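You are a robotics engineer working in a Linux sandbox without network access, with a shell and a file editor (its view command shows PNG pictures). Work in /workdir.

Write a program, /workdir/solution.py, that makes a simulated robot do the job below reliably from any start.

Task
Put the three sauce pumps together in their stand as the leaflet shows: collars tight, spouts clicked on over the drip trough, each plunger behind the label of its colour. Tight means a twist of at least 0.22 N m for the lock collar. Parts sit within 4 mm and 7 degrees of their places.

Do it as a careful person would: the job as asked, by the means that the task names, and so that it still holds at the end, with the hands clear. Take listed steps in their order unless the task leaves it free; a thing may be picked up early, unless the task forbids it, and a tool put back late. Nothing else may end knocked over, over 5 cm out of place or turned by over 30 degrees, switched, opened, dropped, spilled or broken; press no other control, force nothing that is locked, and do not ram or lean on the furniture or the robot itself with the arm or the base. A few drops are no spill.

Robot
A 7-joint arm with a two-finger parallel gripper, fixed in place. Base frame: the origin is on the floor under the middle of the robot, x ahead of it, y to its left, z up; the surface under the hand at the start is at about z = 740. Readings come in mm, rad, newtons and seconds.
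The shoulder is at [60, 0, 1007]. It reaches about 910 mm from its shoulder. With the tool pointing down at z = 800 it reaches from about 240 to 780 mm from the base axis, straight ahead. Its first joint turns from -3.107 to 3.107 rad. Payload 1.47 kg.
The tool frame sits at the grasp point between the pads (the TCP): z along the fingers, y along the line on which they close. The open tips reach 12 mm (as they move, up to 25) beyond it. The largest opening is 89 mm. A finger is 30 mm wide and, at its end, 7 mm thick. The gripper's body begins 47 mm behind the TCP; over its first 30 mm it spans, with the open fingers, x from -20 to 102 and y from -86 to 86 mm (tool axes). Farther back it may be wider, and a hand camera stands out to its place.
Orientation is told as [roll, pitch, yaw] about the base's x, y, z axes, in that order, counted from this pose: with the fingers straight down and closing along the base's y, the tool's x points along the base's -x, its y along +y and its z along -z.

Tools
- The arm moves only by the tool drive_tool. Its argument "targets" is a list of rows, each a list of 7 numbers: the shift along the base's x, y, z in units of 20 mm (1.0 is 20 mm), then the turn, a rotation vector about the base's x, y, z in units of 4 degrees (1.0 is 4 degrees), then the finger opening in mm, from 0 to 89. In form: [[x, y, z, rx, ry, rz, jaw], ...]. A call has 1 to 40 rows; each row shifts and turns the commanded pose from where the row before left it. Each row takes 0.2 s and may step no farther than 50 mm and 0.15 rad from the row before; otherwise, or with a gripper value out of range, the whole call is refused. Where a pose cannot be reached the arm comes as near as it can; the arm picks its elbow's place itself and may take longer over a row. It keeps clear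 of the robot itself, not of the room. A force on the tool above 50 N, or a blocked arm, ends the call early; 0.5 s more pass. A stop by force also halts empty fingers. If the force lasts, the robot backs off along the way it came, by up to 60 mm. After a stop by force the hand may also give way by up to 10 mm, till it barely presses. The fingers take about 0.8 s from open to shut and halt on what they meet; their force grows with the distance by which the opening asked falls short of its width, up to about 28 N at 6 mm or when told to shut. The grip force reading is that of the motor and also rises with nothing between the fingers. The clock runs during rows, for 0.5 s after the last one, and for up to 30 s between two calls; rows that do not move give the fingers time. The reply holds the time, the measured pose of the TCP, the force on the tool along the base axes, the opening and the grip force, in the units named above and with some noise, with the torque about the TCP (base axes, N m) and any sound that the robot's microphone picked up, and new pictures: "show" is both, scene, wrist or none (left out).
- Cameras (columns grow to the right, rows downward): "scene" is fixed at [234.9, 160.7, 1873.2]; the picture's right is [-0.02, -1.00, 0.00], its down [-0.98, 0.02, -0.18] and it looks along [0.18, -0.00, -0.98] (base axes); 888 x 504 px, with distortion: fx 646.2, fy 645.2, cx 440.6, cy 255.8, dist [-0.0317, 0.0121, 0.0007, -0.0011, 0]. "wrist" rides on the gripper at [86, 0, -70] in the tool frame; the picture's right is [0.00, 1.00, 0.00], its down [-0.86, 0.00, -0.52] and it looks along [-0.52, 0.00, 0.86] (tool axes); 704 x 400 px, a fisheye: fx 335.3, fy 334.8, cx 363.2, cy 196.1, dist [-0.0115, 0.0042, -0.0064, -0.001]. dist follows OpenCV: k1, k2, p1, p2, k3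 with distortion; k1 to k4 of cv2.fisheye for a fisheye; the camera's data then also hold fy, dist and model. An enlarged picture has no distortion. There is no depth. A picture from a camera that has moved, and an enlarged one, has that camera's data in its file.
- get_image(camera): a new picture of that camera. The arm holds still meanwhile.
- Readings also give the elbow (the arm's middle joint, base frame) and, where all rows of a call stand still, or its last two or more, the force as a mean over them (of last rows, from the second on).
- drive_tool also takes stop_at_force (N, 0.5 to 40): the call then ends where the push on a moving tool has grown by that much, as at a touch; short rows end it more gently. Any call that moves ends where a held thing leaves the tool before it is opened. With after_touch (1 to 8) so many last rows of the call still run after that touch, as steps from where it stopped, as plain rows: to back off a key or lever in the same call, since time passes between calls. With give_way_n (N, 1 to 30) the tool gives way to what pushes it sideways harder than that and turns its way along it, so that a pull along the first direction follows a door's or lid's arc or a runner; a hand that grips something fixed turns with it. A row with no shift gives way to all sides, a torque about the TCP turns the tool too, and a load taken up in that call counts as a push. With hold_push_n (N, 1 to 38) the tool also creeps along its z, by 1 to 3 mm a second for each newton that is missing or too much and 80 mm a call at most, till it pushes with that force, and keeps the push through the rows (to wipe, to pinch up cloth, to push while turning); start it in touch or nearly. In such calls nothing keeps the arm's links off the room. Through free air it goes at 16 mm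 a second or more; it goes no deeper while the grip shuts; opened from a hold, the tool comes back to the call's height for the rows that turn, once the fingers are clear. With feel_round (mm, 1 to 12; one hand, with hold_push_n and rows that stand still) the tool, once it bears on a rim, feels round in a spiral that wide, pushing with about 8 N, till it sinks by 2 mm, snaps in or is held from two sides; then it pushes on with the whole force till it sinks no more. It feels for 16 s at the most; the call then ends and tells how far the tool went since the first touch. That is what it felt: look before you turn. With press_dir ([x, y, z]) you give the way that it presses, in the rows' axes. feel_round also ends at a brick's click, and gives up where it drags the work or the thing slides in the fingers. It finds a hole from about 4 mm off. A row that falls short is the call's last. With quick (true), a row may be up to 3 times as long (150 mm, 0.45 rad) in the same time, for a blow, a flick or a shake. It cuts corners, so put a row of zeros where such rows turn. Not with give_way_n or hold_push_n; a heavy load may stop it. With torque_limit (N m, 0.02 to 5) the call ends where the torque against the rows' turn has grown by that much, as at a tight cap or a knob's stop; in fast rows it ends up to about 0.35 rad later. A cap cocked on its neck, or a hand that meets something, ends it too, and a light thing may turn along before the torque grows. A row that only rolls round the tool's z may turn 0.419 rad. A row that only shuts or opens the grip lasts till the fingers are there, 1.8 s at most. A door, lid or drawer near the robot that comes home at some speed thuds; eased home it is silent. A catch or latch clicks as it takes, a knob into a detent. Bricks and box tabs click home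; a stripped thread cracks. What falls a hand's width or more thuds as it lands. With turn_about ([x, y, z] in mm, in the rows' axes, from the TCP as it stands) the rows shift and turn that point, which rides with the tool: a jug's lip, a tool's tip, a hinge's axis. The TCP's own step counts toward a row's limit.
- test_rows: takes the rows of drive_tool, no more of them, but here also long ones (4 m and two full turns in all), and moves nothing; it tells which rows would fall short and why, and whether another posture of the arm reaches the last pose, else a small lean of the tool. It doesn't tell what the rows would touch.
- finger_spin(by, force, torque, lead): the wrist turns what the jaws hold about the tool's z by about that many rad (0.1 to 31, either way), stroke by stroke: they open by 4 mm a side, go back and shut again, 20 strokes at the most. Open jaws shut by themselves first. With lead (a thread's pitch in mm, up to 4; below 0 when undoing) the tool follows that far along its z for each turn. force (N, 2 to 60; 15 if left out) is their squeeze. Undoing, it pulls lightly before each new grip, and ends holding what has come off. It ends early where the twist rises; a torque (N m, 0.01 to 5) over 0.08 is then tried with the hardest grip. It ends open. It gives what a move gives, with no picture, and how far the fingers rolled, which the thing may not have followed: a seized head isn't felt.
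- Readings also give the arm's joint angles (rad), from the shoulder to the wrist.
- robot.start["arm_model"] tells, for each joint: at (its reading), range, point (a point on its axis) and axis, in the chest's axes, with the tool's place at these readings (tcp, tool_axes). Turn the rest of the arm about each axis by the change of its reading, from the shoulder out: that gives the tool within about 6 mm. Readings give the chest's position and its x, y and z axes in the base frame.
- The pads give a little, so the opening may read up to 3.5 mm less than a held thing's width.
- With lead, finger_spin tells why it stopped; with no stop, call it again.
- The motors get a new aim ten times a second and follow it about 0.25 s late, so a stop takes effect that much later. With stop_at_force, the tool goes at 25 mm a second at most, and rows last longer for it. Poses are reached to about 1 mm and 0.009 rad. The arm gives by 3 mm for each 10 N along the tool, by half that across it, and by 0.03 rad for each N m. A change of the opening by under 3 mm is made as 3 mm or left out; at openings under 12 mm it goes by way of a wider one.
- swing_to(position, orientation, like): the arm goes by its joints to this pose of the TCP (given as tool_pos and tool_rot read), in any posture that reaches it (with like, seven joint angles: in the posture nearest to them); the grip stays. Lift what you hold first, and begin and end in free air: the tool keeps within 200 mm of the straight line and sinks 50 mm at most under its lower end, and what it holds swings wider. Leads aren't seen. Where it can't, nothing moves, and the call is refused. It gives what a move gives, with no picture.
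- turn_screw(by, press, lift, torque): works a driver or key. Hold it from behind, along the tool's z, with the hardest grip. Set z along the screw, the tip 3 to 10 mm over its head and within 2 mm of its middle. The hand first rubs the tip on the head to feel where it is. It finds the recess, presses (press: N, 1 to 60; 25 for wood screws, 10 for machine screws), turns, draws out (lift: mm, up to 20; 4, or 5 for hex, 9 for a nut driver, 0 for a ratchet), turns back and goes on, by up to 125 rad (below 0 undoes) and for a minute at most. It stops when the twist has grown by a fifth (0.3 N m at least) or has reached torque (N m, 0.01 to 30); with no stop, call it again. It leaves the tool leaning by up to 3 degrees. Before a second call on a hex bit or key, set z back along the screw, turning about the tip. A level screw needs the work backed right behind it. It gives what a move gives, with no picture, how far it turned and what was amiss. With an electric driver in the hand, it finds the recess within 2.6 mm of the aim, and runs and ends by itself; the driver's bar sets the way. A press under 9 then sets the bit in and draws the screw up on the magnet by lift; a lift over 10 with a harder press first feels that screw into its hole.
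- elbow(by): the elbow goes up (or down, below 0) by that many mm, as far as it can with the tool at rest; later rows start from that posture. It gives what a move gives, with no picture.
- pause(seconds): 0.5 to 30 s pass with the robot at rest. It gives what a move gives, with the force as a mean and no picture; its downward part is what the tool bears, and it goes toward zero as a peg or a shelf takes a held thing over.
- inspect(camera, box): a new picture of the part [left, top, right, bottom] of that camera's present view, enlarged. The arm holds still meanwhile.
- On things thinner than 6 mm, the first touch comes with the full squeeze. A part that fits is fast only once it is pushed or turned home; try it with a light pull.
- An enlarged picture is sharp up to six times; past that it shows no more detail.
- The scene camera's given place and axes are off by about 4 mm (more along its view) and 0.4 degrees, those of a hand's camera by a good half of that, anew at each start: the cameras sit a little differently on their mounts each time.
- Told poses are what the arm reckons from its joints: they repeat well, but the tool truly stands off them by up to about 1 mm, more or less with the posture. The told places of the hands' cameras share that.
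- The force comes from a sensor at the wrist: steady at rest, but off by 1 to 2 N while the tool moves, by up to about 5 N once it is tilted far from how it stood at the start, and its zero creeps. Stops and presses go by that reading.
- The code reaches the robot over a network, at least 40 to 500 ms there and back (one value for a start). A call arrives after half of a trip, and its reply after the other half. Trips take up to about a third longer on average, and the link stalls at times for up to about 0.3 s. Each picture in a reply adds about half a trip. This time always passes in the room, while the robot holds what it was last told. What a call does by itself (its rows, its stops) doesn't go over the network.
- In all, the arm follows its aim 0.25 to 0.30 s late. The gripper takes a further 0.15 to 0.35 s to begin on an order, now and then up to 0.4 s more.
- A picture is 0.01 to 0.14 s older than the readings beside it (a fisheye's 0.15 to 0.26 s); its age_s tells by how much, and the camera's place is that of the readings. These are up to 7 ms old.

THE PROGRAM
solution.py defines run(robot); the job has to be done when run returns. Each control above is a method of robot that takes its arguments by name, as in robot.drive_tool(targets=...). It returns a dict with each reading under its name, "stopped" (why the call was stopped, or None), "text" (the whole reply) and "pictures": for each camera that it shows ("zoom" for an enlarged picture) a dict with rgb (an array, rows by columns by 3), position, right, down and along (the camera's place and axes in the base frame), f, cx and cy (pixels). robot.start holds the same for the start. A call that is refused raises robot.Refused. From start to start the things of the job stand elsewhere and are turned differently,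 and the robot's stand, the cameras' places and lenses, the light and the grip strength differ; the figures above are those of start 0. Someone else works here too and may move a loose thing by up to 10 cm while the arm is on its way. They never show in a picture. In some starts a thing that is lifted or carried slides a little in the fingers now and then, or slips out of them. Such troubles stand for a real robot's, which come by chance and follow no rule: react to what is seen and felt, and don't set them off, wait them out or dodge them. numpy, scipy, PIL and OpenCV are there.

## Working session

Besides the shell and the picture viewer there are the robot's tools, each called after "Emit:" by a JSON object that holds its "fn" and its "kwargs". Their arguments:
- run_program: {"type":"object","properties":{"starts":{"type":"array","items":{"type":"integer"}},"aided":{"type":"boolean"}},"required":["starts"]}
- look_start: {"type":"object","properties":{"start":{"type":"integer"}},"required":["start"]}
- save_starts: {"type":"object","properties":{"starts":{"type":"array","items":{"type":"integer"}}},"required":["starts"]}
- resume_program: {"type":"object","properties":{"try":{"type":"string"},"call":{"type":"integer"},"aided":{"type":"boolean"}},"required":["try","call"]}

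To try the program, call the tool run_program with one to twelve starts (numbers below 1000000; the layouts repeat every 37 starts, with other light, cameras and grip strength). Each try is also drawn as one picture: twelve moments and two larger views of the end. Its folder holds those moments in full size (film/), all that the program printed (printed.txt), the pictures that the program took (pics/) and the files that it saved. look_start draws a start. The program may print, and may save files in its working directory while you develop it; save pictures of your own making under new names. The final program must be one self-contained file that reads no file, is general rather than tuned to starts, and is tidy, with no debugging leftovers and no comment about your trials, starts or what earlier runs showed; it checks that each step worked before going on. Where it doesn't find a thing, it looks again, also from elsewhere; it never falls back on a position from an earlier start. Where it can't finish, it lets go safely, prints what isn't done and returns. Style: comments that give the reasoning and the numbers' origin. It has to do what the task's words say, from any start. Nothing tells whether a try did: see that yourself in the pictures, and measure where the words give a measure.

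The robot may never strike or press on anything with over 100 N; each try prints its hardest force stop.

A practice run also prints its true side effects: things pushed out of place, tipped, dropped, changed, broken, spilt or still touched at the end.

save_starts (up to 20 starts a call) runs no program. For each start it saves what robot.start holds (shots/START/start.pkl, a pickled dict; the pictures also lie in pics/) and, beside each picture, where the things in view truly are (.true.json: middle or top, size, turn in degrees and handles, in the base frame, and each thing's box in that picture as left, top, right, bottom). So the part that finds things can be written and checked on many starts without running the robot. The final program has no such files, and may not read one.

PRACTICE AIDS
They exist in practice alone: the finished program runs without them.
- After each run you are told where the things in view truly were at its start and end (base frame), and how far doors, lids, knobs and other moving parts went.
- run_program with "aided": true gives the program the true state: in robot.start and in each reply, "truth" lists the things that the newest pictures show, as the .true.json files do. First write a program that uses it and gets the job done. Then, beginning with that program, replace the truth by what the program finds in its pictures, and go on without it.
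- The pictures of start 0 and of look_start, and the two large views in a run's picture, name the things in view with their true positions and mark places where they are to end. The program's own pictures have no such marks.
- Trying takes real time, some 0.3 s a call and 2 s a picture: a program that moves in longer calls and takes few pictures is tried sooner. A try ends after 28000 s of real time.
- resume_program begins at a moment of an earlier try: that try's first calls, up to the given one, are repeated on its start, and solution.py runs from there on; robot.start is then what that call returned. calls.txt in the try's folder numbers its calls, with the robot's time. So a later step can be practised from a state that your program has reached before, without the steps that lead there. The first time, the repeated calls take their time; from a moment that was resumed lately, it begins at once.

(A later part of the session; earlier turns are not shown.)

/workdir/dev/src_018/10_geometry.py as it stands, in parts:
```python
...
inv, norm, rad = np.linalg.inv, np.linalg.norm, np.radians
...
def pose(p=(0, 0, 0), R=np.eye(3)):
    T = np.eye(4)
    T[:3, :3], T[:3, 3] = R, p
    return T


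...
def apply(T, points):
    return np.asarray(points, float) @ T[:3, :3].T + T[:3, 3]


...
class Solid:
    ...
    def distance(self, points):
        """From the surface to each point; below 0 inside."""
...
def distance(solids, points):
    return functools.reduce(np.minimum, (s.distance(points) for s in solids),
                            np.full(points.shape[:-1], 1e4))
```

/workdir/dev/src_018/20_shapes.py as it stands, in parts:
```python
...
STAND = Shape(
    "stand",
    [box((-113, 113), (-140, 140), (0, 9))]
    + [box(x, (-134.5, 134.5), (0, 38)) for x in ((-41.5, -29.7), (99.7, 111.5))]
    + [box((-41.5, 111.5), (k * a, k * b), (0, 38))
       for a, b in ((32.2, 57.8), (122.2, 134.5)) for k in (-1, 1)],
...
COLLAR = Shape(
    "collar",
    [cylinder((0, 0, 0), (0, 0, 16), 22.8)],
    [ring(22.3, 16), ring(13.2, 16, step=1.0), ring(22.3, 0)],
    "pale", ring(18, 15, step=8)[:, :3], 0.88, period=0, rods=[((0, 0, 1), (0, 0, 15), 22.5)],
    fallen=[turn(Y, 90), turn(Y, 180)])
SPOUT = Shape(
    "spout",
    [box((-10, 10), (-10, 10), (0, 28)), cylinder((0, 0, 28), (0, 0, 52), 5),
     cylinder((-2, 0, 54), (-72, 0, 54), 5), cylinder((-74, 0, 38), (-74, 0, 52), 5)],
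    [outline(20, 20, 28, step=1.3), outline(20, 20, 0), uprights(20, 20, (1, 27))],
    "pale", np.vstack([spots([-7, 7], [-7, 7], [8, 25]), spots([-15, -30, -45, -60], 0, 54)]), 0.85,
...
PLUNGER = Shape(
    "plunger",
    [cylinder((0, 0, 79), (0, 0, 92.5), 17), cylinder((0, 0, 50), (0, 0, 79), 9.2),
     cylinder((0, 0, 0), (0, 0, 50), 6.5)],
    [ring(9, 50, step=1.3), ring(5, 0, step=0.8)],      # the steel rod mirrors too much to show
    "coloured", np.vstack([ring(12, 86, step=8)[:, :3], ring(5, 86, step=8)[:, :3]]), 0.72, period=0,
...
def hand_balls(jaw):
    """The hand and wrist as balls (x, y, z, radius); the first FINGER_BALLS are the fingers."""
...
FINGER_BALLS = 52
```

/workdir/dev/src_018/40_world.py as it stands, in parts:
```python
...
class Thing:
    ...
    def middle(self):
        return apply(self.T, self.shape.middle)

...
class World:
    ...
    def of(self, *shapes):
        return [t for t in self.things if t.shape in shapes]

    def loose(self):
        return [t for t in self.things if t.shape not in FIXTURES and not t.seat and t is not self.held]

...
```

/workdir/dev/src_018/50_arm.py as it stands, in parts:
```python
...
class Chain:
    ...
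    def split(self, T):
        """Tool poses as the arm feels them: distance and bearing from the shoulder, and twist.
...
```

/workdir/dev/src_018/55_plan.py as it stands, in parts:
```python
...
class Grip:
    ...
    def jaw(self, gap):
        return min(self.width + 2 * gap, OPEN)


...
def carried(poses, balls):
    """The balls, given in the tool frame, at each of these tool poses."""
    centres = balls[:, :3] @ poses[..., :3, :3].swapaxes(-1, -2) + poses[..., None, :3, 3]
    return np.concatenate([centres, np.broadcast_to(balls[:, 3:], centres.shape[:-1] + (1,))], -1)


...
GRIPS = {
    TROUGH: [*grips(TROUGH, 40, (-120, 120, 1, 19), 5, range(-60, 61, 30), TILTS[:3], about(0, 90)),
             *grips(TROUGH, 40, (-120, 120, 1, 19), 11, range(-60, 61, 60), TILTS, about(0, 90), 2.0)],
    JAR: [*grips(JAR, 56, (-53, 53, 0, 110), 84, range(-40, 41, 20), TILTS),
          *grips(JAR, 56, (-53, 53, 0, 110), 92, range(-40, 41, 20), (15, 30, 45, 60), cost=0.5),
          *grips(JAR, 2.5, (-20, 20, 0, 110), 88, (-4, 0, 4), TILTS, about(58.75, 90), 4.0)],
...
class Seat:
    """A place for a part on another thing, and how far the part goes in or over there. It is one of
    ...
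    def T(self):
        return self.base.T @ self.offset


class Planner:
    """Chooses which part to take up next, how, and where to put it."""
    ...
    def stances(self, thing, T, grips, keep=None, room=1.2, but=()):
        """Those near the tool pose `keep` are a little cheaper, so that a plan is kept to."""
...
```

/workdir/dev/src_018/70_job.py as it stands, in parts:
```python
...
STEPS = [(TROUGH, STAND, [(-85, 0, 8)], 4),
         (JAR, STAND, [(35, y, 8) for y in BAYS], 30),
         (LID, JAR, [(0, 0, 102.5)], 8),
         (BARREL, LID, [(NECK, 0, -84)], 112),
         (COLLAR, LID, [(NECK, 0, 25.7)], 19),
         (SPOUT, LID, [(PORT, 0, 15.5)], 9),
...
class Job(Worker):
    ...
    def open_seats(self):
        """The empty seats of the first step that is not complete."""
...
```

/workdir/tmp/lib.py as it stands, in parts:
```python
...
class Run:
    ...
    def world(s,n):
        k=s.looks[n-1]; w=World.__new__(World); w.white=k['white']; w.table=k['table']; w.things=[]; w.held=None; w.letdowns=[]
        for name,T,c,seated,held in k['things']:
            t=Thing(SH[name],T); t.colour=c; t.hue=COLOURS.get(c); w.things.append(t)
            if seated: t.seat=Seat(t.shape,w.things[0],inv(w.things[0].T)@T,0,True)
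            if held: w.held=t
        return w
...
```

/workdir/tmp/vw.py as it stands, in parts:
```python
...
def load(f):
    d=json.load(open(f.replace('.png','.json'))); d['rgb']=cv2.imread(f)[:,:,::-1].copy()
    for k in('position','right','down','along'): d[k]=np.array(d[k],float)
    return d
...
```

```bash
cd /workdir/tmp; cat > p1.py <<'E'
from lib import *
import time
def job_at(run,n):
    st=int(run.split('start')[1]); d=pickle.load(open(f'/workdir/shots/{st%37}/start.pkl','rb'))
    class R:
        start=d
        class Refused(Exception): pass
    j=Job(R); r=Run(run); j.world=W=r.world(n); W.held=None
    # restore seats
    stand=W.of(STAND)[0]
    for shape,under,places,depth in STEPS:
        for t in W.of(shape):
            if t.seat:
                best=min(((b,p) for b in W.of(under) for p in places),key=lambda bp:norm(apply(bp[0].T,bp[1])-t.T[:3,3]))
                t.seat=Seat(shape,best[0],pose(best[1]),depth,True); t.fast=shape in (COLLAR,SPOUT)
    j.labels=['red','yellow','brown']; j.planner=Planner(j.arm.chain,W)
    return j
if __name__=='__main__':
  for run,n in (('018_start166',81),('018_start163',82),('018_start174',69)):
    j=job_at(run,n); W=j.world; P=j.planner
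    sp=[t for t in W.loose() if t.shape is SPOUT][0]; seat=j.open_seats()[0]
    print(run,sp.middle,seat.T[:3,3],[ (t.name,t.middle.round()) for t in W.of(PLUNGER)])
    G=GRIPS[SPOUT]
    takes=P.stances(sp,sp.T,G); leaves=P.stances(sp,seat.T,G)
    for k,g in enumerate(G):
        def lim(st):
            tool=st.tools[k,0]; b=carried(tool[None],hand_balls(g.jaw(3.5)))[0]; b[FINGER_BALLS:,3]+=3.5
            o=[]
            for t in W.things:
                if t is sp: continue
                r=np.array([s.distance(b[:,:3])-b[:,3] for s in t.solids]); o.append((round(r.min(),1),t.name,int(r.min(0).argmin())))
            return min(o)
        print(k,g.G[:3,3].round(),g.G[:3,2].round(2),g.G[:3,0].round(2),'take',round(takes.costs[k,0],1),round(takes.best(k)[0],1),lim(takes),'leave',round(leaves.costs[k,0],1),round(leaves.best(k)[0],1),lim(leaves))
E
python3 p1.py 2>&1 | cut -c1-220
```

```text
018_start166 [460.83 -79.04 776.8 ] [483.05  54.63 865.94] [('yellow plunger', array([ 549., -140.,  795.])), ('red plunger', array([549., -79., 794.])), ('brown plunger', array([ 549., -202.,  794.]))]
0 [-14.   0.  35.] [ 0.26  0.   -0.97] [-0.97  0.   -0.26] take inf inf (np.float64(5.4), 'tray', 41) leave inf inf (np.float64(7.5), 'lid', 15)
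1 [-14.   0.  35.] [ 0.26  0.   -0.97] [ 0.97 -0.    0.26] take inf inf (np.float64(5.4), 'tray', 0) leave 0.6 0.7 (np.float64(7.5), 'lid', 0)
2 [-8.  0. 32.] [ 0.  0. -1.] [-1.  0.  0.] take inf inf (np.float64(4.6), 'tray', 41) leave inf inf (np.float64(6.7), 'lid', 0)
3 [-8.  0. 32.] [ 0.  0. -1.] [ 1. -0.  0.] take 0.2 inf (np.float64(-15.0), 'red plunger', 85) leave 0.2 0.7 (np.float64(6.7), 'lid', 0)
4 [-2.  0. 35.] [-0.26  0.   -0.97] [-0.97  0.    0.26] take inf inf (np.float64(-0.8), 'red plunger', 74) leave inf inf (np.float64(7.5), 'lid', 0)
5 [-2.  0. 35.] [-0.26  0.   -0.97] [ 0.97 -0.   -0.26] take 0.8 inf (np.float64(-0.8), 'red plunger', 74) leave 0.8 1.1 (np.float64(7.5), 'lid', 15)
6 [ 4.  0. 36.] [-0.5   0.   -0.87] [-0.87  0.    0.5 ] take inf inf (np.float64(-22.0), 'red plunger', 74) leave inf inf (np.float64(7.9), 'lid', 0)
7 [ 4.  0. 36.] [-0.5   0.   -0.87] [ 0.87 -0.   -0.5 ] take 1.9 inf (np.float64(-25.8), 'tray', 85) leave 1.9 2.2 (np.float64(7.9), 'lid', 15)
8 [10.  0. 35.] [-0.71  0.   -0.71] [-0.71  0.    0.71] take inf inf (np.float64(-27.1), 'red plunger', 74) leave inf inf (np.float64(8.1), 'lid', 0)
9 [10.  0. 35.] [-0.71  0.   -0.71] [ 0.71 -0.   -0.71] take 3.6 inf (np.float64(-29.1), 'tray', 85) leave 3.7 4.9 (np.float64(3.1), 'lid', 85)
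10 [-6.  0. 35.] [ 0.26  0.   -0.97] [-0.97  0.   -0.26] take inf inf (np.float64(5.4), 'tray', 41) leave inf inf (np.float64(7.5), 'lid', 15)
11 [-6.  0. 35.] [ 0.26  0.   -0.97] [ 0.97 -0.    0.26] take inf inf (np.float64(5.4), 'tray', 0) leave 0.5 0.8 (np.float64(7.5), 'lid', 0)
12 [ 0.  0. 32.] [ 0.  0. -1.] [-1.  0.  0.] take inf inf (np.float64(4.6), 'tray', 41) leave inf inf (np.float64(6.7), 'lid', 0)
13 [ 0.  0. 32.] [ 0.  0. -1.] [ 1. -0.  0.] take 0.2 inf (np.float64(-9.1), 'red plunger', 85) leave 0.2 0.7 (np.float64(6.7), 'lid', 0)
14 [ 6.  0. 35.] [-0.26  0.   -0.97] [-0.97  0.    0.26] take inf inf (np.float64(-8.2), 'red plunger', 74) leave inf inf (np.float64(7.5), 'lid', 0)
15 [ 6.  0. 35.] [-0.26  0.   -0.97] [ 0.97 -0.   -0.26] take 0.8 inf (np.float64(-8.2), 'red plunger', 74) leave 0.8 1.0 (np.float64(7.5), 'lid', 15)
16 [12.  0. 36.] [-0.5   0.   -0.87] [-0.87  0.    0.5 ] take inf inf (np.float64(-22.0), 'red plunger', 74) leave inf inf (np.float64(7.9), 'lid', 0)
17 [12.  0. 36.] [-0.5   0.   -0.87] [ 0.87 -0.   -0.5 ] take 1.9 inf (np.float64(-25.8), 'tray', 85) leave 1.9 2.0 (np.float64(7.9), 'lid', 15)
18 [18.  0. 35.] [-0.71  0.   -0.71] [-0.71  0.    0.71] take inf inf (np.float64(-27.1), 'red plunger', 74) leave inf inf (np.float64(8.1), 'lid', 0)
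19 [18.  0. 35.] [-0.71  0.   -0.71] [ 0.71 -0.   -0.71] take 3.6 inf (np.float64(-27.1), 'red plunger', 74) leave inf inf (np.float64(8.1), 'lid', 15)
20 [ 2.  0. 35.] [ 0.26  0.   -0.97] [-0.97  0.   -0.26] take inf inf (np.float64(5.4), 'tray', 41) leave inf inf (np.float64(7.5), 'lid', 15)
21 [ 2.  0. 35.] [ 0.26  0.   -0.97] [ 0.97 -0.    0.26] take inf inf (np.float64(5.4), 'tray', 0) leave 0.5 0.8 (np.float64(7.5), 'lid', 0)
22 [ 8.  0. 32.] [ 0.  0. -1.] [-1.  0.  0.] take inf inf (np.float64(4.7), 'tray', 41) leave inf inf (np.float64(6.7), 'lid', 0)
23 [ 8.  0. 32.] [ 0.  0. -1.] [ 1. -0.  0.] take 0.2 inf (np.float64(-2.0), 'red plunger', 85) leave 0.2 0.7 (np.float64(6.7), 'lid', 0)
24 [14.  0. 35.] [-0.26  0.   -0.97] [-0.97  0.    0.26] take inf inf (np.float64(-14.5), 'red plunger', 74) leave inf inf (np.float64(7.5), 'lid', 0)
25 [14.  0. 35.] [-0.26  0.   -0.97] [ 0.97 -0.   -0.26] take 0.8 inf (np.float64(-14.5), 'red plunger', 74) leave 0.8 0.9 (np.float64(7.5), 'lid', 15)
26 [20.  0. 36.] [-0.5   0.   -0.87] [-0.87  0.    0.5 ] take inf inf (np.float64(-22.0), 'red plunger', 73) leave inf inf (np.float64(7.9), 'lid', 0)
27 [20.  0. 36.] [-0.5   0.   -0.87] [ 0.87 -0.   -0.5 ] take 1.9 inf (np.float64(-22.0), 'red plunger', 75) leave 1.9 1.9 (np.float64(7.9), 'lid', 15)
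28 [26.  0. 35.] [-0.71  0.   -0.71] [-0.71  0.    0.71] take inf inf (np.float64(-21.8), 'red plunger', 74) leave inf inf (np.float64(7.1), 'collar', 3)
29 [26.  0. 35.] [-0.71  0.   -0.71] [ 0.71 -0.   -0.71] take 3.6 inf (np.float64(-21.8), 'red plunger', 74) leave inf inf (np.float64(7.1), 'collar', 44)
30 [ -0. -28.  32.] [ 0.    0.87 -0.5 ] [-0.   -0.5  -0.87] take 6.2 inf (np.float64(-25.0), 'brown plunger', 78) leave 6.1 6.1 (np.float64(7.9), 'lid', 15)
31 [ -0. -28.  32.] [ 0.    0.87 -0.5 ] [0.   0.5  0.87] take 5.7 inf (np.float64(-25.0), 'brown plunger', 80) leave 5.5 5.5 (np.float64(7.9), 'lid', 0)
32 [ -0. -24.  35.] [ 0.    0.71 -0.71] [-0.   -0.71 -0.71] take 3.8 inf (np.float64(-17.7), 'yellow plunger', 72) leave 3.8 3.8 (np.float64(8.1), 'lid', 15)
33 [ -0. -24.  35.] [ 0.    0.71 -0.71] [0.   0.71 0.71] take 3.7 inf (np.float64(-17.7), 'yellow plunger', 76) leave 3.4 3.4 (np.float64(8.1), 'lid', 0)
34 [ -0. -18.  36.] [ 0.    0.5  -0.87] [-0.   -0.87 -0.5 ] take 2.1 inf (np.float64(-17.6), 'yellow plunger', 72) leave 2.1 2.1 (np.float64(7.9), 'lid', 15)
35 [ -0. -18.  36.] [ 0.    0.5  -0.87] [0.   0.87 0.5 ] take 2.3 inf (np.float64(-17.6), 'yellow plunger', 76) leave 1.9 1.9 (np.float64(7.9), 'lid', 0)
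36 [ 0. 12. 35.] [-0.   -0.71 -0.71] [-0.   -0.71  0.71] take 3.6 inf (np.float64(-32.4), 'lid', 81) leave 3.5 3.8 (np.float64(8.1), 'lid', 0)
37 [ 0. 12. 35.] [-0.   -0.71 -0.71] [ 0.    0.71 -0.71] take 3.7 inf (np.float64(-32.4), 'lid', 81) leave 3.8 inf (np.float64(-3.0), 'spout', 85)
38 [ 0. 16. 32.] [-0.   -0.87 -0.5 ] [-0.   -0.5   0.87] take 5.6 inf (np.float64(-54.0), 'lid', 81) leave 5.5 inf (np.float64(-14.4), 'spout', 79)
39 [ 0. 16. 32.] [-0.   -0.87 -0.5 ] [ 0.    0.5  -0.87] take 6.0 inf (np.float64(-54.0), 'lid', 81) leave 6.1 inf (np.float64(-25.7), 'lid', 85)
40 [ -0. -24.  32.] [ 0.    0.87 -0.5 ] [-0.   -0.5  -0.87] take 6.2 inf (np.float64(-25.2), 'brown plunger', 78) leave 6.1 6.2 (np.float64(7.9), 'lid', 15)
41 [ -0. -24.  32.] [ 0.    0.87 -0.5 ] [0.   0.5  0.87] take 5.7 inf (np.float64(-25.2), 'brown plunger', 80) leave 5.5 5.5 (np.float64(7.9), 'lid', 0)
42 [ -0. -20.  35.] [ 0.    0.71 -0.71] [-0.   -0.71 -0.71] take 3.8 inf (np.float64(-19.1), 'yellow plunger', 72) leave 3.8 3.8 (np.float64(8.1), 'lid', 15)
43 [ -0. -20.  35.] [ 0.    0.71 -0.71] [0.   0.71 0.71] take 3.7 inf (np.float64(-19.1), 'yellow plunger', 76) leave 3.4 3.4 (np.float64(8.1), 'lid', 0)
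44 [ -0. -14.  36.] [ 0.    0.5  -0.87] [-0.   -0.87 -0.5 ] take 2.1 inf (np.float64(-15.6), 'yellow plunger', 72) leave 2.1 2.2 (np.float64(7.9), 'lid', 15)
45 [ -0. -14.  36.] [ 0.    0.5  -0.87] [0.   0.87 0.5 ] take 2.3 inf (np.float64(-15.6), 'yellow plunger', 76) leave 1.9 1.9 (np.float64(7.9), 'lid', 0)
46 [ 0. 16. 35.] [-0.   -0.71 -0.71] [-0.   -0.71  0.71] take 3.6 inf (np.float64(-34.5), 'lid', 81) leave 3.5 3.6 (np.float64(7.3), 'spout', 79)
47 [ 0. 16. 35.] [-0.   -0.71 -0.71] [ 0.    0.71 -0.71] take 3.7 inf (np.float64(-34.5), 'lid', 81) leave 3.8 inf (np.float64(-1.9), 'lid', 85)
48 [ 0. 20. 32.] [-0.   -0.87 -0.5 ] [-0.   -0.5   0.87] take 5.6 inf (np.float64(-54.0), 'lid', 81) leave 5.5 inf (np.float64(-13.2), 'spout', 79)
49 [ 0. 20. 32.] [-0.   -0.87 -0.5 ] [ 0.    0.5  -0.87] take 6.0 inf (np.float64(-54.0), 'lid', 81) leave 6.1 inf (np.float64(-21.7), 'lid', 85)
50 [ -0. -20.  32.] [ 0.    0.87 -0.5 ] [-0.   -0.5  -0.87] take 6.2 inf (np.float64(-25.0), 'brown plunger', 78) leave 6.1 6.4 (np.float64(7.9), 'lid', 15)
51 [ -0. -20.  32.] [ 0.    0.87 -0.5 ] [0.   0.5  0.87] take 5.7 inf (np.float64(-25.0), 'brown plunger', 80) leave 5.5 5.7 (np.float64(7.9), 'lid', 0)
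52 [ -0. -16.  35.] [ 0.    0.71 -0.71] [-0.   -0.71 -0.71] take 3.8 inf (np.float64(-19.7), 'yellow plunger', 72) leave 3.8 4.0 (np.float64(8.1), 'lid', 15)
53 [ -0. -16.  35.] [ 0.    0.71 -0.71] [0.   0.71 0.71] take 3.7 inf (np.float64(-19.7), 'yellow plunger', 76) leave 3.4 3.6 (np.float64(8.1), 'lid', 0)
54 [ 0. 14. 36.] [-0.   -0.5  -0.87] [-0.   -0.87  0.5 ] take 2.0 inf (np.float64(-3.2), 'lid', 80) leave 2.0 2.1 (np.float64(7.9), 'lid', 0)
55 [ 0. 14. 36.] [-0.   -0.5  -0.87] [ 0.    0.87 -0.5 ] take 2.0 inf (np.float64(-12.2), 'lid', 87) leave 2.1 3.3 (np.float64(4.1), 'spout', 85)
56 [ 0. 20. 35.] [-0.   -0.71 -0.71] [-0.   -0.71  0.71] take 3.6 inf (np.float64(-36.7), 'lid', 80) leave 3.5 3.5 (np.float64(6.7), 'spout', 79)
57 [ 0. 20. 35.] [-0.   -0.71 -0.71] [ 0.    0.71 -0.71] take 3.7 inf (np.float64(-36.7), 'lid', 78) leave 3.8 inf (np.float64(-0.4), 'lid', 85)
58 [ 0. 24. 32.] [-0.   -0.87 -0.5 ] [-0.   -0.5   0.87] take 5.6 inf (np.float64(-54.0), 'lid', 81) leave 5.5 inf (np.float64(-14.9), 'spout', 76)
59 [ 0. 24. 32.] [-0.   -0.87 -0.5 ] [ 0.    0.5  -0.87] take 6.0 inf (np.float64(-54.0), 'lid', 81) leave 6.1 inf (np.float64(-17.7), 'lid', 85)
60 [ -0. -16.  32.] [ 0.    0.87 -0.5 ] [-0.   -0.5  -0.87] take 6.2 inf (np.float64(-24.2), 'brown plunger', 78) leave 6.1 6.4 (np.float64(7.9), 'lid', 15)
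61 [ -0. -16.  32.] [ 0.    0.87 -0.5 ] [0.   0.5  0.87] take 5.7 inf (np.float64(-24.2), 'brown plunger', 80) leave 5.5 5.8 (np.float64(7.9), 'lid', 0)
62 [ -0. -12.  35.] [ 0.    0.71 -0.71] [-0.   -0.71 -0.71] take 3.8 inf (np.float64(-19.6), 'yellow plunger', 72) leave 3.8 4.1 (np.float64(8.1), 'lid', 15)
63 [ -0. -12.  35.] [ 0.    0.71 -0.71] [0.   0.71 0.71] take 3.7 inf (np.float64(-19.6), 'yellow plunger', 76) leave 3.4 3.7 (np.float64(8.1), 'lid', 0)
64 [ 0. 18. 36.] [-0.   -0.5  -0.87] [-0.   -0.87  0.5 ] take 2.0 inf (np.float64(-6.7), 'lid', 80) leave 2.0 2.0 (np.float64(7.9), 'lid', 0)
65 [ 0. 18. 36.] [-0.   -0.5  -0.87] [ 0.    0.87 -0.5 ] take 2.0 inf (np.float64(-12.3), 'lid', 87) leave 2.1 2.1 (np.float64(7.9), 'lid', 15)
66 [ 0. 24. 35.] [-0.   -0.71 -0.71] [-0.   -0.71  0.71] take 3.6 inf (np.float64(-40.7), 'lid', 80) leave 3.5 3.9 (np.float64(4.9), 'spout', 76)
67 [ 0. 24. 35.] [-0.   -0.71 -0.71] [ 0.    0.71 -0.71] take 3.7 inf (np.float64(-40.7), 'lid', 78) leave 3.8 inf (np.float64(1.0), 'lid', 85)
68 [ 0. 28. 32.] [-0.   -0.87 -0.5 ] [-0.   -0.5   0.87] take 5.6 inf (np.float64(-53.2), 'lid', 81) leave 5.5 inf (np.float64(-16.3), 'spout', 76)
69 [ 0. 28. 32.] [-0.   -0.87 -0.5 ] [ 0.    0.5  -0.87] take 6.0 inf (np.float64(-53.2), 'lid', 81) leave 6.1 inf (np.float64(-16.3), 'spout', 72)
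018_start163 [417.39 232.89 776.98] [369.84 322.37 866.2 ] [('yellow plunger', array([523., 252., 796.])), ('red plunger', array([480., 295., 795.])), ('brown plunger', array([567., 209., 795.]))]
0 [-14.   0.  35.] [ 0.26  0.   -0.97] [-0.97  0.   -0.26] take inf inf (np.float64(6.4), 'tray', 41) leave inf inf (np.float64(7.5), 'lid', 15)
1 [-14.   0.  35.] [ 0.26  0.   -0.97] [ 0.97 -0.    0.26] take inf inf (np.float64(5.4), 'red plunger', 85) leave 0.4 0.5 (np.float64(7.5), 'lid', 0)
2 [-8.  0. 32.] [ 0.  0. -1.] [-1.  0.  0.] take inf inf (np.float64(5.6), 'tray', 41) leave inf inf (np.float64(6.7), 'lid', 0)
3 [-8.  0. 32.] [ 0.  0. -1.] [ 1. -0.  0.] take 0.2 inf (np.float64(-15.1), 'red plunger', 85) leave 0.2 0.7 (np.float64(6.7), 'lid', 0)
4 [-2.  0. 35.] [-0.26  0.   -0.97] [-0.97  0.    0.26] take inf inf (np.float64(-1.0), 'red plunger', 74) leave inf inf (np.float64(7.5), 'lid', 0)
5 [-2.  0. 35.] [-0.26  0.   -0.97] [ 0.97 -0.   -0.26] take 0.8 inf (np.float64(-1.0), 'red plunger', 74) leave 0.8 1.1 (np.float64(7.5), 'lid', 15)
6 [ 4.  0. 36.] [-0.5   0.   -0.87] [-0.87  0.    0.5 ] take inf inf (np.float64(-22.5), 'red plunger', 74) leave inf inf (np.float64(7.9), 'lid', 0)
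7 [ 4.  0. 36.] [-0.5   0.   -0.87] [ 0.87 -0.   -0.5 ] take 1.9 inf (np.float64(-24.6), 'tray', 85) leave 1.9 2.2 (np.float64(7.9), 'lid', 15)
8 [10.  0. 35.] [-0.71  0.   -0.71] [-0.71  0.    0.71] take inf inf (np.float64(-26.7), 'red plunger', 74) leave inf inf (np.float64(8.1), 'lid', 0)
9 [10.  0. 35.] [-0.71  0.   -0.71] [ 0.71 -0.   -0.71] take 3.6 inf (np.float64(-29.6), 'tray', 85) leave inf inf (np.float64(3.1), 'lid', 85)
10 [-6.  0. 35.] [ 0.26  0.   -0.97] [-0.97  0.   -0.26] take inf inf (np.float64(6.5), 'tray', 41) leave inf inf (np.float64(7.5), 'lid', 15)
11 [-6.  0. 35.] [ 0.26  0.   -0.97] [ 0.97 -0.    0.26] take inf inf (np.float64(5.5), 'red plunger', 85) leave 0.3 0.6 (np.float64(7.5), 'lid', 0)
12 [ 0.  0. 32.] [ 0.  0. -1.] [-1.  0.  0.] take inf inf (np.float64(5.7), 'tray', 41) leave inf inf (np.float64(6.7), 'lid', 0)
13 [ 0.  0. 32.] [ 0.  0. -1.] [ 1. -0.  0.] take 0.2 inf (np.float64(-9.2), 'red plunger', 85) leave 0.2 0.7 (np.float64(6.7), 'lid', 0)
14 [ 6.  0. 35.] [-0.26  0.   -0.97] [-0.97  0.    0.26] take inf inf (np.float64(-8.5), 'red plunger', 74) leave inf inf (np.float64(7.5), 'lid', 0)
15 [ 6.  0. 35.] [-0.26  0.   -0.97] [ 0.97 -0.   -0.26] take 0.8 inf (np.float64(-8.5), 'red plunger', 74) leave 0.8 1.0 (np.float64(7.5), 'lid', 15)
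16 [12.  0. 36.] [-0.5   0.   -0.87] [-0.87  0.    0.5 ] take inf inf (np.float64(-22.4), 'red plunger', 74) leave inf inf (np.float64(7.9), 'lid', 0)
17 [12.  0. 36.] [-0.5   0.   -0.87] [ 0.87 -0.   -0.5 ] take 1.9 inf (np.float64(-24.6), 'tray', 85) leave 1.9 2.0 (np.float64(7.9), 'lid', 15)
18 [18.  0. 35.] [-0.71  0.   -0.71] [-0.71  0.    0.71] take inf inf (np.float64(-26.8), 'red plunger', 74) leave inf inf (np.float64(8.1), 'lid', 0)
19 [18.  0. 35.] [-0.71  0.   -0.71] [ 0.71 -0.   -0.71] take 3.6 inf (np.float64(-26.8), 'red plunger', 74) leave inf inf (np.float64(8.1), 'lid', 15)
20 [ 2.  0. 35.] [ 0.26  0.   -0.97] [-0.97  0.   -0.26] take inf inf (np.float64(6.5), 'tray', 41) leave inf inf (np.float64(7.5), 'lid', 15)
21 [ 2.  0. 35.] [ 0.26  0.   -0.97] [ 0.97 -0.    0.26] take inf inf (np.float64(5.5), 'red plunger', 85) leave 0.3 0.7 (np.float64(7.5), 'lid', 0)
22 [ 8.  0. 32.] [ 0.  0. -1.] [-1.  0.  0.] take inf inf (np.float64(5.7), 'tray', 41) leave inf inf (np.float64(6.7), 'lid', 0)
23 [ 8.  0. 32.] [ 0.  0. -1.] [ 1. -0.  0.] take 0.2 inf (np.float64(-2.0), 'red plunger', 85) leave 0.2 0.7 (np.float64(6.7), 'lid', 0)
24 [14.  0. 35.] [-0.26  0.   -0.97] [-0.97  0.    0.26] take inf inf (np.float64(-14.9), 'red plunger', 74) leave inf inf (np.float64(7.5), 'lid', 0)
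25 [14.  0. 35.] [-0.26  0.   -0.97] [ 0.97 -0.   -0.26] take 0.8 inf (np.float64(-14.9), 'red plunger', 74) leave 0.8 0.9 (np.float64(7.5), 'lid', 15)
26 [20.  0. 36.] [-0.5   0.   -0.87] [-0.87  0.    0.5 ] take inf inf (np.float64(-22.6), 'red plunger', 73) leave inf inf (np.float64(7.9), 'lid', 0)
27 [20.  0. 36.] [-0.5   0.   -0.87] [ 0.87 -0.   -0.5 ] take 1.9 inf (np.float64(-22.6), 'red plunger', 75) leave 1.9 1.9 (np.float64(7.9), 'lid', 15)
28 [26.  0. 35.] [-0.71  0.   -0.71] [-0.71  0.    0.71] take inf inf (np.float64(-21.7), 'red plunger', 74) leave inf inf (np.float64(7.1), 'collar', 3)
< truncated lines 102-113 >
..., 'brown plunger', 78) leave 6.1 6.2 (np.float64(7.9), 'lid', 15)
41 [ -0. -24.  32.] [ 0.    0.87 -0.5 ] [0.   0.5  0.87] take 5.7 inf (np.float64(-25.2), 'brown plunger', 80) leave 5.5 5.5 (np.float64(7.9), 'lid', 0)
42 [ -0. -20.  35.] [ 0.    0.71 -0.71] [-0.   -0.71 -0.71] take 3.8 inf (np.float64(-19.2), 'yellow plunger', 72) leave 3.8 3.8 (np.float64(8.1), 'lid', 15)
43 [ -0. -20.  35.] [ 0.    0.71 -0.71] [0.   0.71 0.71] take 3.7 inf (np.float64(-19.2), 'yellow plunger', 76) leave 3.4 3.4 (np.float64(8.1), 'lid', 0)
44 [ -0. -14.  36.] [ 0.    0.5  -0.87] [-0.   -0.87 -0.5 ] take 2.1 inf (np.float64(-15.8), 'yellow plunger', 72) leave 2.1 2.2 (np.float64(7.9), 'lid', 15)
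45 [ -0. -14.  36.] [ 0.    0.5  -0.87] [0.   0.87 0.5 ] take 2.2 inf (np.float64(-15.8), 'yellow plunger', 76) leave 1.9 2.0 (np.float64(7.9), 'lid', 0)
46 [ 0. 16. 35.] [-0.   -0.71 -0.71] [-0.   -0.71  0.71] take 3.5 inf (np.float64(-41.3), 'lid', 80) leave 3.4 3.6 (np.float64(7.5), 'spout', 79)
47 [ 0. 16. 35.] [-0.   -0.71 -0.71] [ 0.    0.71 -0.71] take 3.7 inf (np.float64(-41.3), 'lid', 78) leave 3.8 inf (np.float64(-2.2), 'lid', 85)
48 [ 0. 20. 32.] [-0.   -0.87 -0.5 ] [-0.   -0.5   0.87] take 5.6 inf (np.float64(-54.4), 'spout', 82) leave 5.5 inf (np.float64(-13.5), 'spout', 79)
49 [ 0. 20. 32.] [-0.   -0.87 -0.5 ] [ 0.    0.5  -0.87] take 6.0 inf (np.float64(-54.4), 'spout', 82) leave 6.1 inf (np.float64(-22.8), 'lid', 85)
50 [ -0. -20.  32.] [ 0.    0.87 -0.5 ] [-0.   -0.5  -0.87] take 6.2 inf (np.float64(-25.1), 'tray', 85) leave 6.1 6.4 (np.float64(7.9), 'lid', 15)
51 [ -0. -20.  32.] [ 0.    0.87 -0.5 ] [0.   0.5  0.87] take 5.7 inf (np.float64(-25.0), 'brown plunger', 80) leave 5.5 5.7 (np.float64(7.9), 'lid', 0)
52 [ -0. -16.  35.] [ 0.    0.71 -0.71] [-0.   -0.71 -0.71] take 3.8 inf (np.float64(-19.8), 'yellow plunger', 72) leave 3.8 4.0 (np.float64(8.1), 'lid', 15)
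53 [ -0. -16.  35.] [ 0.    0.71 -0.71] [0.   0.71 0.71] take 3.7 inf (np.float64(-19.8), 'yellow plunger', 76) leave 3.4 3.6 (np.float64(8.1), 'lid', 0)
54 [ 0. 14. 36.] [-0.   -0.5  -0.87] [-0.   -0.87  0.5 ] take 2.0 inf (np.float64(-25.8), 'lid', 77) leave 2.0 2.0 (np.float64(7.9), 'lid', 0)
55 [ 0. 14. 36.] [-0.   -0.5  -0.87] [ 0.    0.87 -0.5 ] take 2.0 inf (np.float64(-27.4), 'jar', 85) leave 2.1 4.1 (np.float64(3.0), 'spout', 85)
56 [ 0. 20. 35.] [-0.   -0.71 -0.71] [-0.   -0.71  0.71] take 3.5 inf (np.float64(-41.3), 'lid', 80) leave 3.4 3.5 (np.float64(6.8), 'spout', 79)
57 [ 0. 20. 35.] [-0.   -0.71 -0.71] [ 0.    0.71 -0.71] take 3.7 inf (np.float64(-41.3), 'lid', 78) leave 3.8 inf (np.float64(-0.8), 'lid', 85)
58 [ 0. 24. 32.] [-0.   -0.87 -0.5 ] [-0.   -0.5   0.87] take 5.6 inf (np.float64(-58.4), 'spout', 82) leave 5.5 inf (np.float64(-14.5), 'spout', 76)
59 [ 0. 24. 32.] [-0.   -0.87 -0.5 ] [ 0.    0.5  -0.87] take 6.0 inf (np.float64(-58.4), 'spout', 82) leave 6.1 inf (np.float64(-18.8), 'lid', 85)
60 [ -0. -16.  32.] [ 0.    0.87 -0.5 ] [-0.   -0.5  -0.87] take 6.2 inf (np.float64(-25.2), 'tray', 85) leave 6.1 6.4 (np.float64(7.9), 'lid', 15)
61 [ -0. -16.  32.] [ 0.    0.87 -0.5 ] [0.   0.5  0.87] take 5.7 inf (np.float64(-24.2), 'brown plunger', 80) leave 5.5 5.7 (np.float64(7.9), 'lid', 0)
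62 [ -0. -12.  35.] [ 0.    0.71 -0.71] [-0.   -0.71 -0.71] take 3.8 inf (np.float64(-19.7), 'yellow plunger', 72) leave 3.8 4.1 (np.float64(8.1), 'lid', 15)
63 [ -0. -12.  35.] [ 0.    0.71 -0.71] [0.   0.71 0.71] take 3.7 inf (np.float64(-19.7), 'yellow plunger', 76) leave 3.4 3.7 (np.float64(8.1), 'lid', 0)
64 [ 0. 18. 36.] [-0.   -0.5  -0.87] [-0.   -0.87  0.5 ] take 2.0 inf (np.float64(-29.8), 'lid', 77) leave 2.0 2.0 (np.float64(7.9), 'lid', 0)
65 [ 0. 18. 36.] [-0.   -0.5  -0.87] [ 0.    0.87 -0.5 ] take 2.0 inf (np.float64(-29.8), 'lid', 79) leave 2.1 2.2 (np.float64(7.0), 'spout', 85)
66 [ 0. 24. 35.] [-0.   -0.71 -0.71] [-0.   -0.71  0.71] take 3.5 inf (np.float64(-41.3), 'lid', 80) leave 3.4 3.7 (np.float64(5.3), 'spout', 76)
67 [ 0. 24. 35.] [-0.   -0.71 -0.71] [ 0.    0.71 -0.71] take 3.7 inf (np.float64(-41.3), 'lid', 78) leave 3.8 inf (np.float64(1.1), 'lid', 85)
68 [ 0. 28. 32.] [-0.   -0.87 -0.5 ] [-0.   -0.5   0.87] take 5.6 inf (np.float64(-58.4), 'spout', 82) leave 5.5 inf (np.float64(-16.1), 'spout', 76)
69 [ 0. 28. 32.] [-0.   -0.87 -0.5 ] [ 0.    0.5  -0.87] take 6.0 inf (np.float64(-58.4), 'spout', 82) leave 6.1 inf (np.float64(-16.1), 'spout', 72)
018_start174 [457.14 -86.69 777.94] [493.02  35.04 866.09] [('red plunger', array([548., -84., 793.])), ('yellow plunger', array([ 548., -148.,  794.])), ('brown plunger', array([ 547., -210.,  794.]))]
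0 [-14.   0.  35.] [ 0.26  0.   -0.97] [-0.97  0.   -0.26] take inf inf (np.float64(6.3), 'tray', 15) leave inf inf (np.float64(7.5), 'lid', 15)
1 [-14.   0.  35.] [ 0.26  0.   -0.97] [ 0.97 -0.    0.26] take inf inf (np.float64(6.3), 'tray', 26) leave 0.5 0.6 (np.float64(7.5), 'lid', 0)
2 [-8.  0. 32.] [ 0.  0. -1.] [-1.  0.  0.] take inf inf (np.float64(5.5), 'tray', 0) leave inf inf (np.float64(6.7), 'lid', 0)
3 [-8.  0. 32.] [ 0.  0. -1.] [ 1. -0.  0.] take 0.2 inf (np.float64(-14.5), 'red plunger', 85) leave 0.2 0.7 (np.float64(6.7), 'lid', 0)
4 [-2.  0. 35.] [-0.26  0.   -0.97] [-0.97  0.    0.26] take inf inf (np.float64(2.3), 'red plunger', 74) leave inf inf (np.float64(7.5), 'lid', 0)
5 [-2.  0. 35.] [-0.26  0.   -0.97] [ 0.97 -0.   -0.26] take 0.8 inf (np.float64(-0.8), 'red plunger', 85) leave 0.8 1.1 (np.float64(7.5), 'lid', 15)
6 [ 4.  0. 36.] [-0.5   0.   -0.87] [-0.87  0.    0.5 ] take inf inf (np.float64(-19.5), 'red plunger', 74) leave inf inf (np.float64(7.9), 'lid', 0)
7 [ 4.  0. 36.] [-0.5   0.   -0.87] [ 0.87 -0.   -0.5 ] take 1.9 inf (np.float64(-25.6), 'tray', 85) leave 1.9 2.2 (np.float64(7.9), 'lid', 15)
8 [10.  0. 35.] [-0.71  0.   -0.71] [-0.71  0.    0.71] take inf inf (np.float64(-29.0), 'red plunger', 74) leave inf inf (np.float64(8.1), 'lid', 0)
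9 [10.  0. 35.] [-0.71  0.   -0.71] [ 0.71 -0.   -0.71] take 3.6 inf (np.float64(-32.3), 'tray', 85) leave inf inf (np.float64(3.1), 'lid', 85)
10 [-6.  0. 35.] [ 0.26  0.   -0.97] [-0.97  0.   -0.26] take inf inf (np.float64(6.3), 'tray', 15) leave inf inf (np.float64(7.5), 'lid', 15)
11 [-6.  0. 35.] [ 0.26  0.   -0.97] [ 0.97 -0.    0.26] take inf inf (np.float64(6.3), 'tray', 26) leave 0.5 0.7 (np.float64(7.5), 'lid', 0)
12 [ 0.  0. 32.] [ 0.  0. -1.] [-1.  0.  0.] take inf inf (np.float64(5.5), 'tray', 0) leave inf inf (np.float64(6.7), 'lid', 0)
13 [ 0.  0. 32.] [ 0.  0. -1.] [ 1. -0.  0.] take 0.2 inf (np.float64(-10.0), 'red plunger', 85) leave 0.2 0.7 (np.float64(6.7), 'lid', 0)
14 [ 6.  0. 35.] [-0.26  0.   -0.97] [-0.97  0.    0.26] take inf inf (np.float64(-4.9), 'red plunger', 74) leave inf inf (np.float64(7.5), 'lid', 0)
15 [ 6.  0. 35.] [-0.26  0.   -0.97] [ 0.97 -0.   -0.26] take 0.8 inf (np.float64(-4.9), 'red plunger', 74) leave 0.8 1.0 (np.float64(7.5), 'lid', 15)
16 [12.  0. 36.] [-0.5   0.   -0.87] [-0.87  0.    0.5 ] take inf inf (np.float64(-20.1), 'red plunger', 74) leave inf inf (np.float64(7.9), 'lid', 0)
17 [12.  0. 36.] [-0.5   0.   -0.87] [ 0.87 -0.   -0.5 ] take 1.9 inf (np.float64(-25.6), 'tray', 85) leave 1.9 2.0 (np.float64(7.9), 'lid', 15)
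18 [18.  0. 35.] [-0.71  0.   -0.71] [-0.71  0.    0.71] take inf inf (np.float64(-29.0), 'red plunger', 74) leave inf inf (np.float64(8.1), 'lid', 0)
19 [18.  0. 35.] [-0.71  0.   -0.71] [ 0.71 -0.   -0.71] take 3.6 inf (np.float64(-29.0), 'red plunger', 74) leave inf inf (np.float64(8.1), 'lid', 15)
20 [ 2.  0. 35.] [ 0.26  0.   -0.97] [-0.97  0.   -0.26] take inf inf (np.float64(6.3), 'tray', 15) leave inf inf (np.float64(7.5), 'lid', 15)
21 [ 2.  0. 35.] [ 0.26  0.   -0.97] [ 0.97 -0.    0.26] take inf inf (np.float64(6.3), 'tray', 26) leave 0.4 0.7 (np.float64(7.5), 'lid', 0)
22 [ 8.  0. 32.] [ 0.  0. -1.] [-1.  0.  0.] take inf inf (np.float64(5.4), 'tray', 0) leave inf inf (np.float64(6.7), 'lid', 0)
23 [ 8.  0. 32.] [ 0.  0. -1.] [ 1. -0.  0.] take 0.2 inf (np.float64(-3.5), 'red plunger', 85) leave 0.2 0.7 (np.float64(6.7), 'lid', 0)
24 [14.  0. 35.] [-0.26  0.   -0.97] [-0.97  0.    0.26] take inf inf (np.float64(-11.3), 'red plunger', 74) leave inf inf (np.float64(7.5), 'lid', 0)
25 [14.  0. 35.] [-0.26  0.   -0.97] [ 0.97 -0.   -0.26] take 0.8 inf (np.float64(-11.3), 'red plunger', 74) leave 0.8 0.9 (np.float64(7.5), 'lid', 15)
26 [20.  0. 36.] [-0.5   0.   -0.87] [-0.87  0.    0.5 ] take inf inf (np.float64(-20.3), 'red plunger', 75) leave inf inf (np.float64(7.9), 'lid', 0)
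27 [20.  0. 36.] [-0.5   0.   -0.87] [ 0.87 -0.   -0.5 ] take 1.9 inf (np.float64(-22.2), 'tray', 85) leave 1.9 1.9 (np.float64(7.9), 'lid', 15)
28 [26.  0. 35.] [-0.71  0.   -0.71] [-0.71  0.    0.71] take inf inf (np.float64(-24.5), 'red plunger', 74) leave inf inf (np.float64(7.1), 'collar', 29)
29 [26.  0. 35.] [-0.71  0.   -0.71] [ 0.71 -0.   -0.71] take 3.6 inf (np.float64(-24.5), 'red plunger', 74) leave inf inf (np.float64(7.1), 'collar', 18)
30 [ -0. -28.  32.] [ 0.    0.87 -0.5 ] [-0.   -0.5  -0.87] take 6.0 inf (np.float64(-26.7), 'tray', 85) leave 6.1 6.1 (np.float64(7.9), 'lid', 15)
31 [ -0. -28.  32.] [ 0.    0.87 -0.5 ] [0.   0.5  0.87] take 5.6 inf (np.float64(-24.4), 'brown plunger', 80) leave 5.5 5.5 (np.float64(7.9), 'lid', 0)
32 [ -0. -24.  35.] [ 0.    0.71 -0.71] [-0.   -0.71 -0.71] take 3.7 inf (np.float64(-16.6), 'yellow plunger', 72) leave 3.8 3.8 (np.float64(8.1), 'lid', 15)
33 [ -0. -24.  35.] [ 0.    0.71 -0.71] [0.   0.71 0.71] take 3.6 inf (np.float64(-16.6), 'yellow plunger', 76) leave 3.4 3.4 (np.float64(8.1), 'lid', 0)
34 [ -0. -18.  36.] [ 0.    0.5  -0.87] [-0.   -0.87 -0.5 ] take 2.0 inf (np.float64(-15.2), 'yellow plunger', 72) leave 2.1 2.1 (np.float64(7.9), 'lid', 15)
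35 [ -0. -18.  36.] [ 0.    0.5  -0.87] [0.   0.87 0.5 ] take 2.2 inf (np.float64(-15.2), 'yellow plunger', 76) leave 2.0 2.0 (np.float64(7.9), 'lid', 0)
36 [ 0. 12. 35.] [-0.   -0.71 -0.71] [-0.   -0.71  0.71] take 3.7 inf (np.float64(-40.9), 'lid', 78) leave 3.4 3.7 (np.float64(8.1), 'lid', 0)
37 [ 0. 12. 35.] [-0.   -0.71 -0.71] [ 0.    0.71 -0.71] take 3.8 inf (np.float64(-40.9), 'lid', 80) leave 3.8 inf (np.float64(-3.6), 'spout', 85)
38 [ 0. 16. 32.] [-0.   -0.87 -0.5 ] [-0.   -0.5   0.87] take 5.8 inf (np.float64(-56.0), 'spout', 83) leave 5.5 inf (np.float64(-14.5), 'spout', 79)
39 [ 0. 16. 32.] [-0.   -0.87 -0.5 ] [ 0.    0.5  -0.87] take 6.2 inf (np.float64(-56.0), 'spout', 83) leave 6.1 inf (np.float64(-26.3), 'lid', 85)
40 [ -0. -24.  32.] [ 0.    0.87 -0.5 ] [-0.   -0.5  -0.87] take 6.0 inf (np.float64(-26.7), 'tray', 85) leave 6.1 6.2 (np.float64(7.9), 'lid', 15)
41 [ -0. -24.  32.] [ 0.    0.87 -0.5 ] [0.   0.5  0.87] take 5.6 inf (np.float64(-24.4), 'brown plunger', 80) leave 5.5 5.5 (np.float64(7.9), 'lid', 0)
42 [ -0. -20.  35.] [ 0.    0.71 -0.71] [-0.   -0.71 -0.71] take 3.7 inf (np.float64(-17.8), 'yellow plunger', 72) leave 3.8 3.8 (np.float64(8.1), 'lid', 15)
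43 [ -0. -20.  35.] [ 0.    0.71 -0.71] [0.   0.71 0.71] take 3.6 inf (np.float64(-17.8), 'yellow plunger', 76) leave 3.4 3.4 (np.float64(8.1), 'lid', 0)
44 [ -0. -14.  36.] [ 0.    0.5  -0.87] [-0.   -0.87 -0.5 ] take 2.0 inf (np.float64(-13.3), 'yellow plunger', 72) leave 2.1 2.2 (np.float64(7.9), 'lid', 15)
45 [ -0. -14.  36.] [ 0.    0.5  -0.87] [0.   0.87 0.5 ] take 2.2 inf (np.float64(-13.3), 'yellow plunger', 76) leave 2.0 2.0 (np.float64(7.9), 'lid', 0)
46 [ 0. 16. 35.] [-0.   -0.71 -0.71] [-0.   -0.71  0.71] take 3.7 inf (np.float64(-41.4), 'lid', 78) leave 3.4 3.6 (np.float64(7.4), 'spout', 79)
47 [ 0. 16. 35.] [-0.   -0.71 -0.71] [ 0.    0.71 -0.71] take 3.8 inf (np.float64(-41.4), 'lid', 80) leave 3.8 inf (np.float64(-2.0), 'lid', 85)
48 [ 0. 20. 32.] [-0.   -0.87 -0.5 ] [-0.   -0.5   0.87] take 5.8 inf (np.float64(-56.0), 'spout', 83) leave 5.5 inf (np.float64(-13.4), 'spout', 79)
49 [ 0. 20. 32.] [-0.   -0.87 -0.5 ] [ 0.    0.5  -0.87] take 6.2 inf (np.float64(-56.0), 'spout', 83) leave 6.1 inf (np.float64(-22.3), 'lid', 85)
50 [ -0. -20.  32.] [ 0.    0.87 -0.5 ] [-0.   -0.5  -0.87] take 6.0 inf (np.float64(-26.6), 'tray', 85) leave 6.1 6.4 (np.float64(7.9), 'lid', 15)
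51 [ -0. -20.  32.] [ 0.    0.87 -0.5 ] [0.   0.5  0.87] take 5.6 inf (np.float64(-24.0), 'brown plunger', 80) leave 5.5 5.7 (np.float64(7.9), 'lid', 0)
52 [ -0. -16.  35.] [ 0.    0.71 -0.71] [-0.   -0.71 -0.71] take 3.7 inf (np.float64(-18.2), 'yellow plunger', 72) leave 3.8 4.0 (np.float64(8.1), 'lid', 15)
53 [ -0. -16.  35.] [ 0.    0.71 -0.71] [0.   0.71 0.71] take 3.6 inf (np.float64(-18.2), 'yellow plunger', 76) leave 3.4 3.6 (np.float64(8.1), 'lid', 0)
54 [ 0. 14. 36.] [-0.   -0.5  -0.87] [-0.   -0.87  0.5 ] take 2.1 inf (np.float64(-14.6), 'lid', 80) leave 2.0 2.0 (np.float64(7.9), 'lid', 0)
55 [ 0. 14. 36.] [-0.   -0.5  -0.87] [ 0.    0.87 -0.5 ] take 2.1 inf (np.float64(-14.6), 'lid', 78) leave 2.1 3.8 (np.float64(3.4), 'spout', 85)
56 [ 0. 20. 35.] [-0.   -0.71 -0.71] [-0.   -0.71  0.71] take 3.7 inf (np.float64(-41.4), 'lid', 78) leave 3.4 3.5 (np.float64(6.7), 'spout', 79)
57 [ 0. 20. 35.] [-0.   -0.71 -0.71] [ 0.    0.71 -0.71] take 3.8 inf (np.float64(-41.4), 'lid', 80) leave 3.8 inf (np.float64(-0.6), 'lid', 85)
58 [ 0. 24. 32.] [-0.   -0.87 -0.5 ] [-0.   -0.5   0.87] take 5.8 inf (np.float64(-56.0), 'spout', 83) leave 5.5 inf (np.float64(-14.6), 'spout', 76)
59 [ 0. 24. 32.] [-0.   -0.87 -0.5 ] [ 0.    0.5  -0.87] take 6.2 inf (np.float64(-56.0), 'spout', 83) leave 6.1 inf (np.float64(-18.3), 'lid', 85)
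60 [ -0. -16.  32.] [ 0.    0.87 -0.5 ] [-0.   -0.5  -0.87] take 6.0 inf (np.float64(-26.6), 'tray', 85) leave 6.1 6.4 (np.float64(7.9), 'lid', 15)
61 [ -0. -16.  32.] [ 0.    0.87 -0.5 ] [0.   0.5  0.87] take 5.6 inf (np.float64(-23.0), 'brown plunger', 80) leave 5.5 5.8 (np.float64(7.9), 'lid', 0)
62 [ -0. -12.  35.] [ 0.    0.71 -0.71] [-0.   -0.71 -0.71] take 3.7 inf (np.float64(-17.9), 'yellow plunger', 72) leave 3.8 4.1 (np.float64(8.1), 'lid', 15)
63 [ -0. -12.  35.] [ 0.    0.71 -0.71] [0.   0.71 0.71] take 3.6 inf (np.float64(-17.9), 'yellow plunger', 76) leave 3.4 3.7 (np.float64(8.1), 'lid', 0)
64 [ 0. 18. 36.] [-0.   -0.5  -0.87] [-0.   -0.87  0.5 ] take 2.1 inf (np.float64(-17.2), 'lid', 80) leave 2.0 2.0 (np.float64(7.9), 'lid', 0)
65 [ 0. 18. 36.] [-0.   -0.5  -0.87] [ 0.    0.87 -0.5 ] take 2.1 inf (np.float64(-17.2), 'lid', 78) leave 2.1 2.1 (np.float64(7.4), 'spout', 85)
66 [ 0. 24. 35.] [-0.   -0.71 -0.71] [-0.   -0.71  0.71] take 3.7 inf (np.float64(-41.4), 'lid', 78) leave 3.4 3.8 (np.float64(5.1), 'spout', 76)
67 [ 0. 24. 35.] [-0.   -0.71 -0.71] [ 0.    0.71 -0.71] take 3.8 inf (np.float64(-41.4), 'lid', 80) leave 3.8 inf (np.float64(1.3), 'lid', 85)
68 [ 0. 28. 32.] [-0.   -0.87 -0.5 ] [-0.   -0.5   0.87] take 5.8 inf (np.float64(-52.7), 'spout', 83) leave 5.5 inf (np.float64(-16.2), 'spout', 76)
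69 [ 0. 28. 32.] [-0.   -0.87 -0.5 ] [ 0.    0.5  -0.87] take 6.2 inf (np.float64(-52.7), 'spout', 83) leave 6.1 inf (np.float64(-16.2), 'spout', 72)
```

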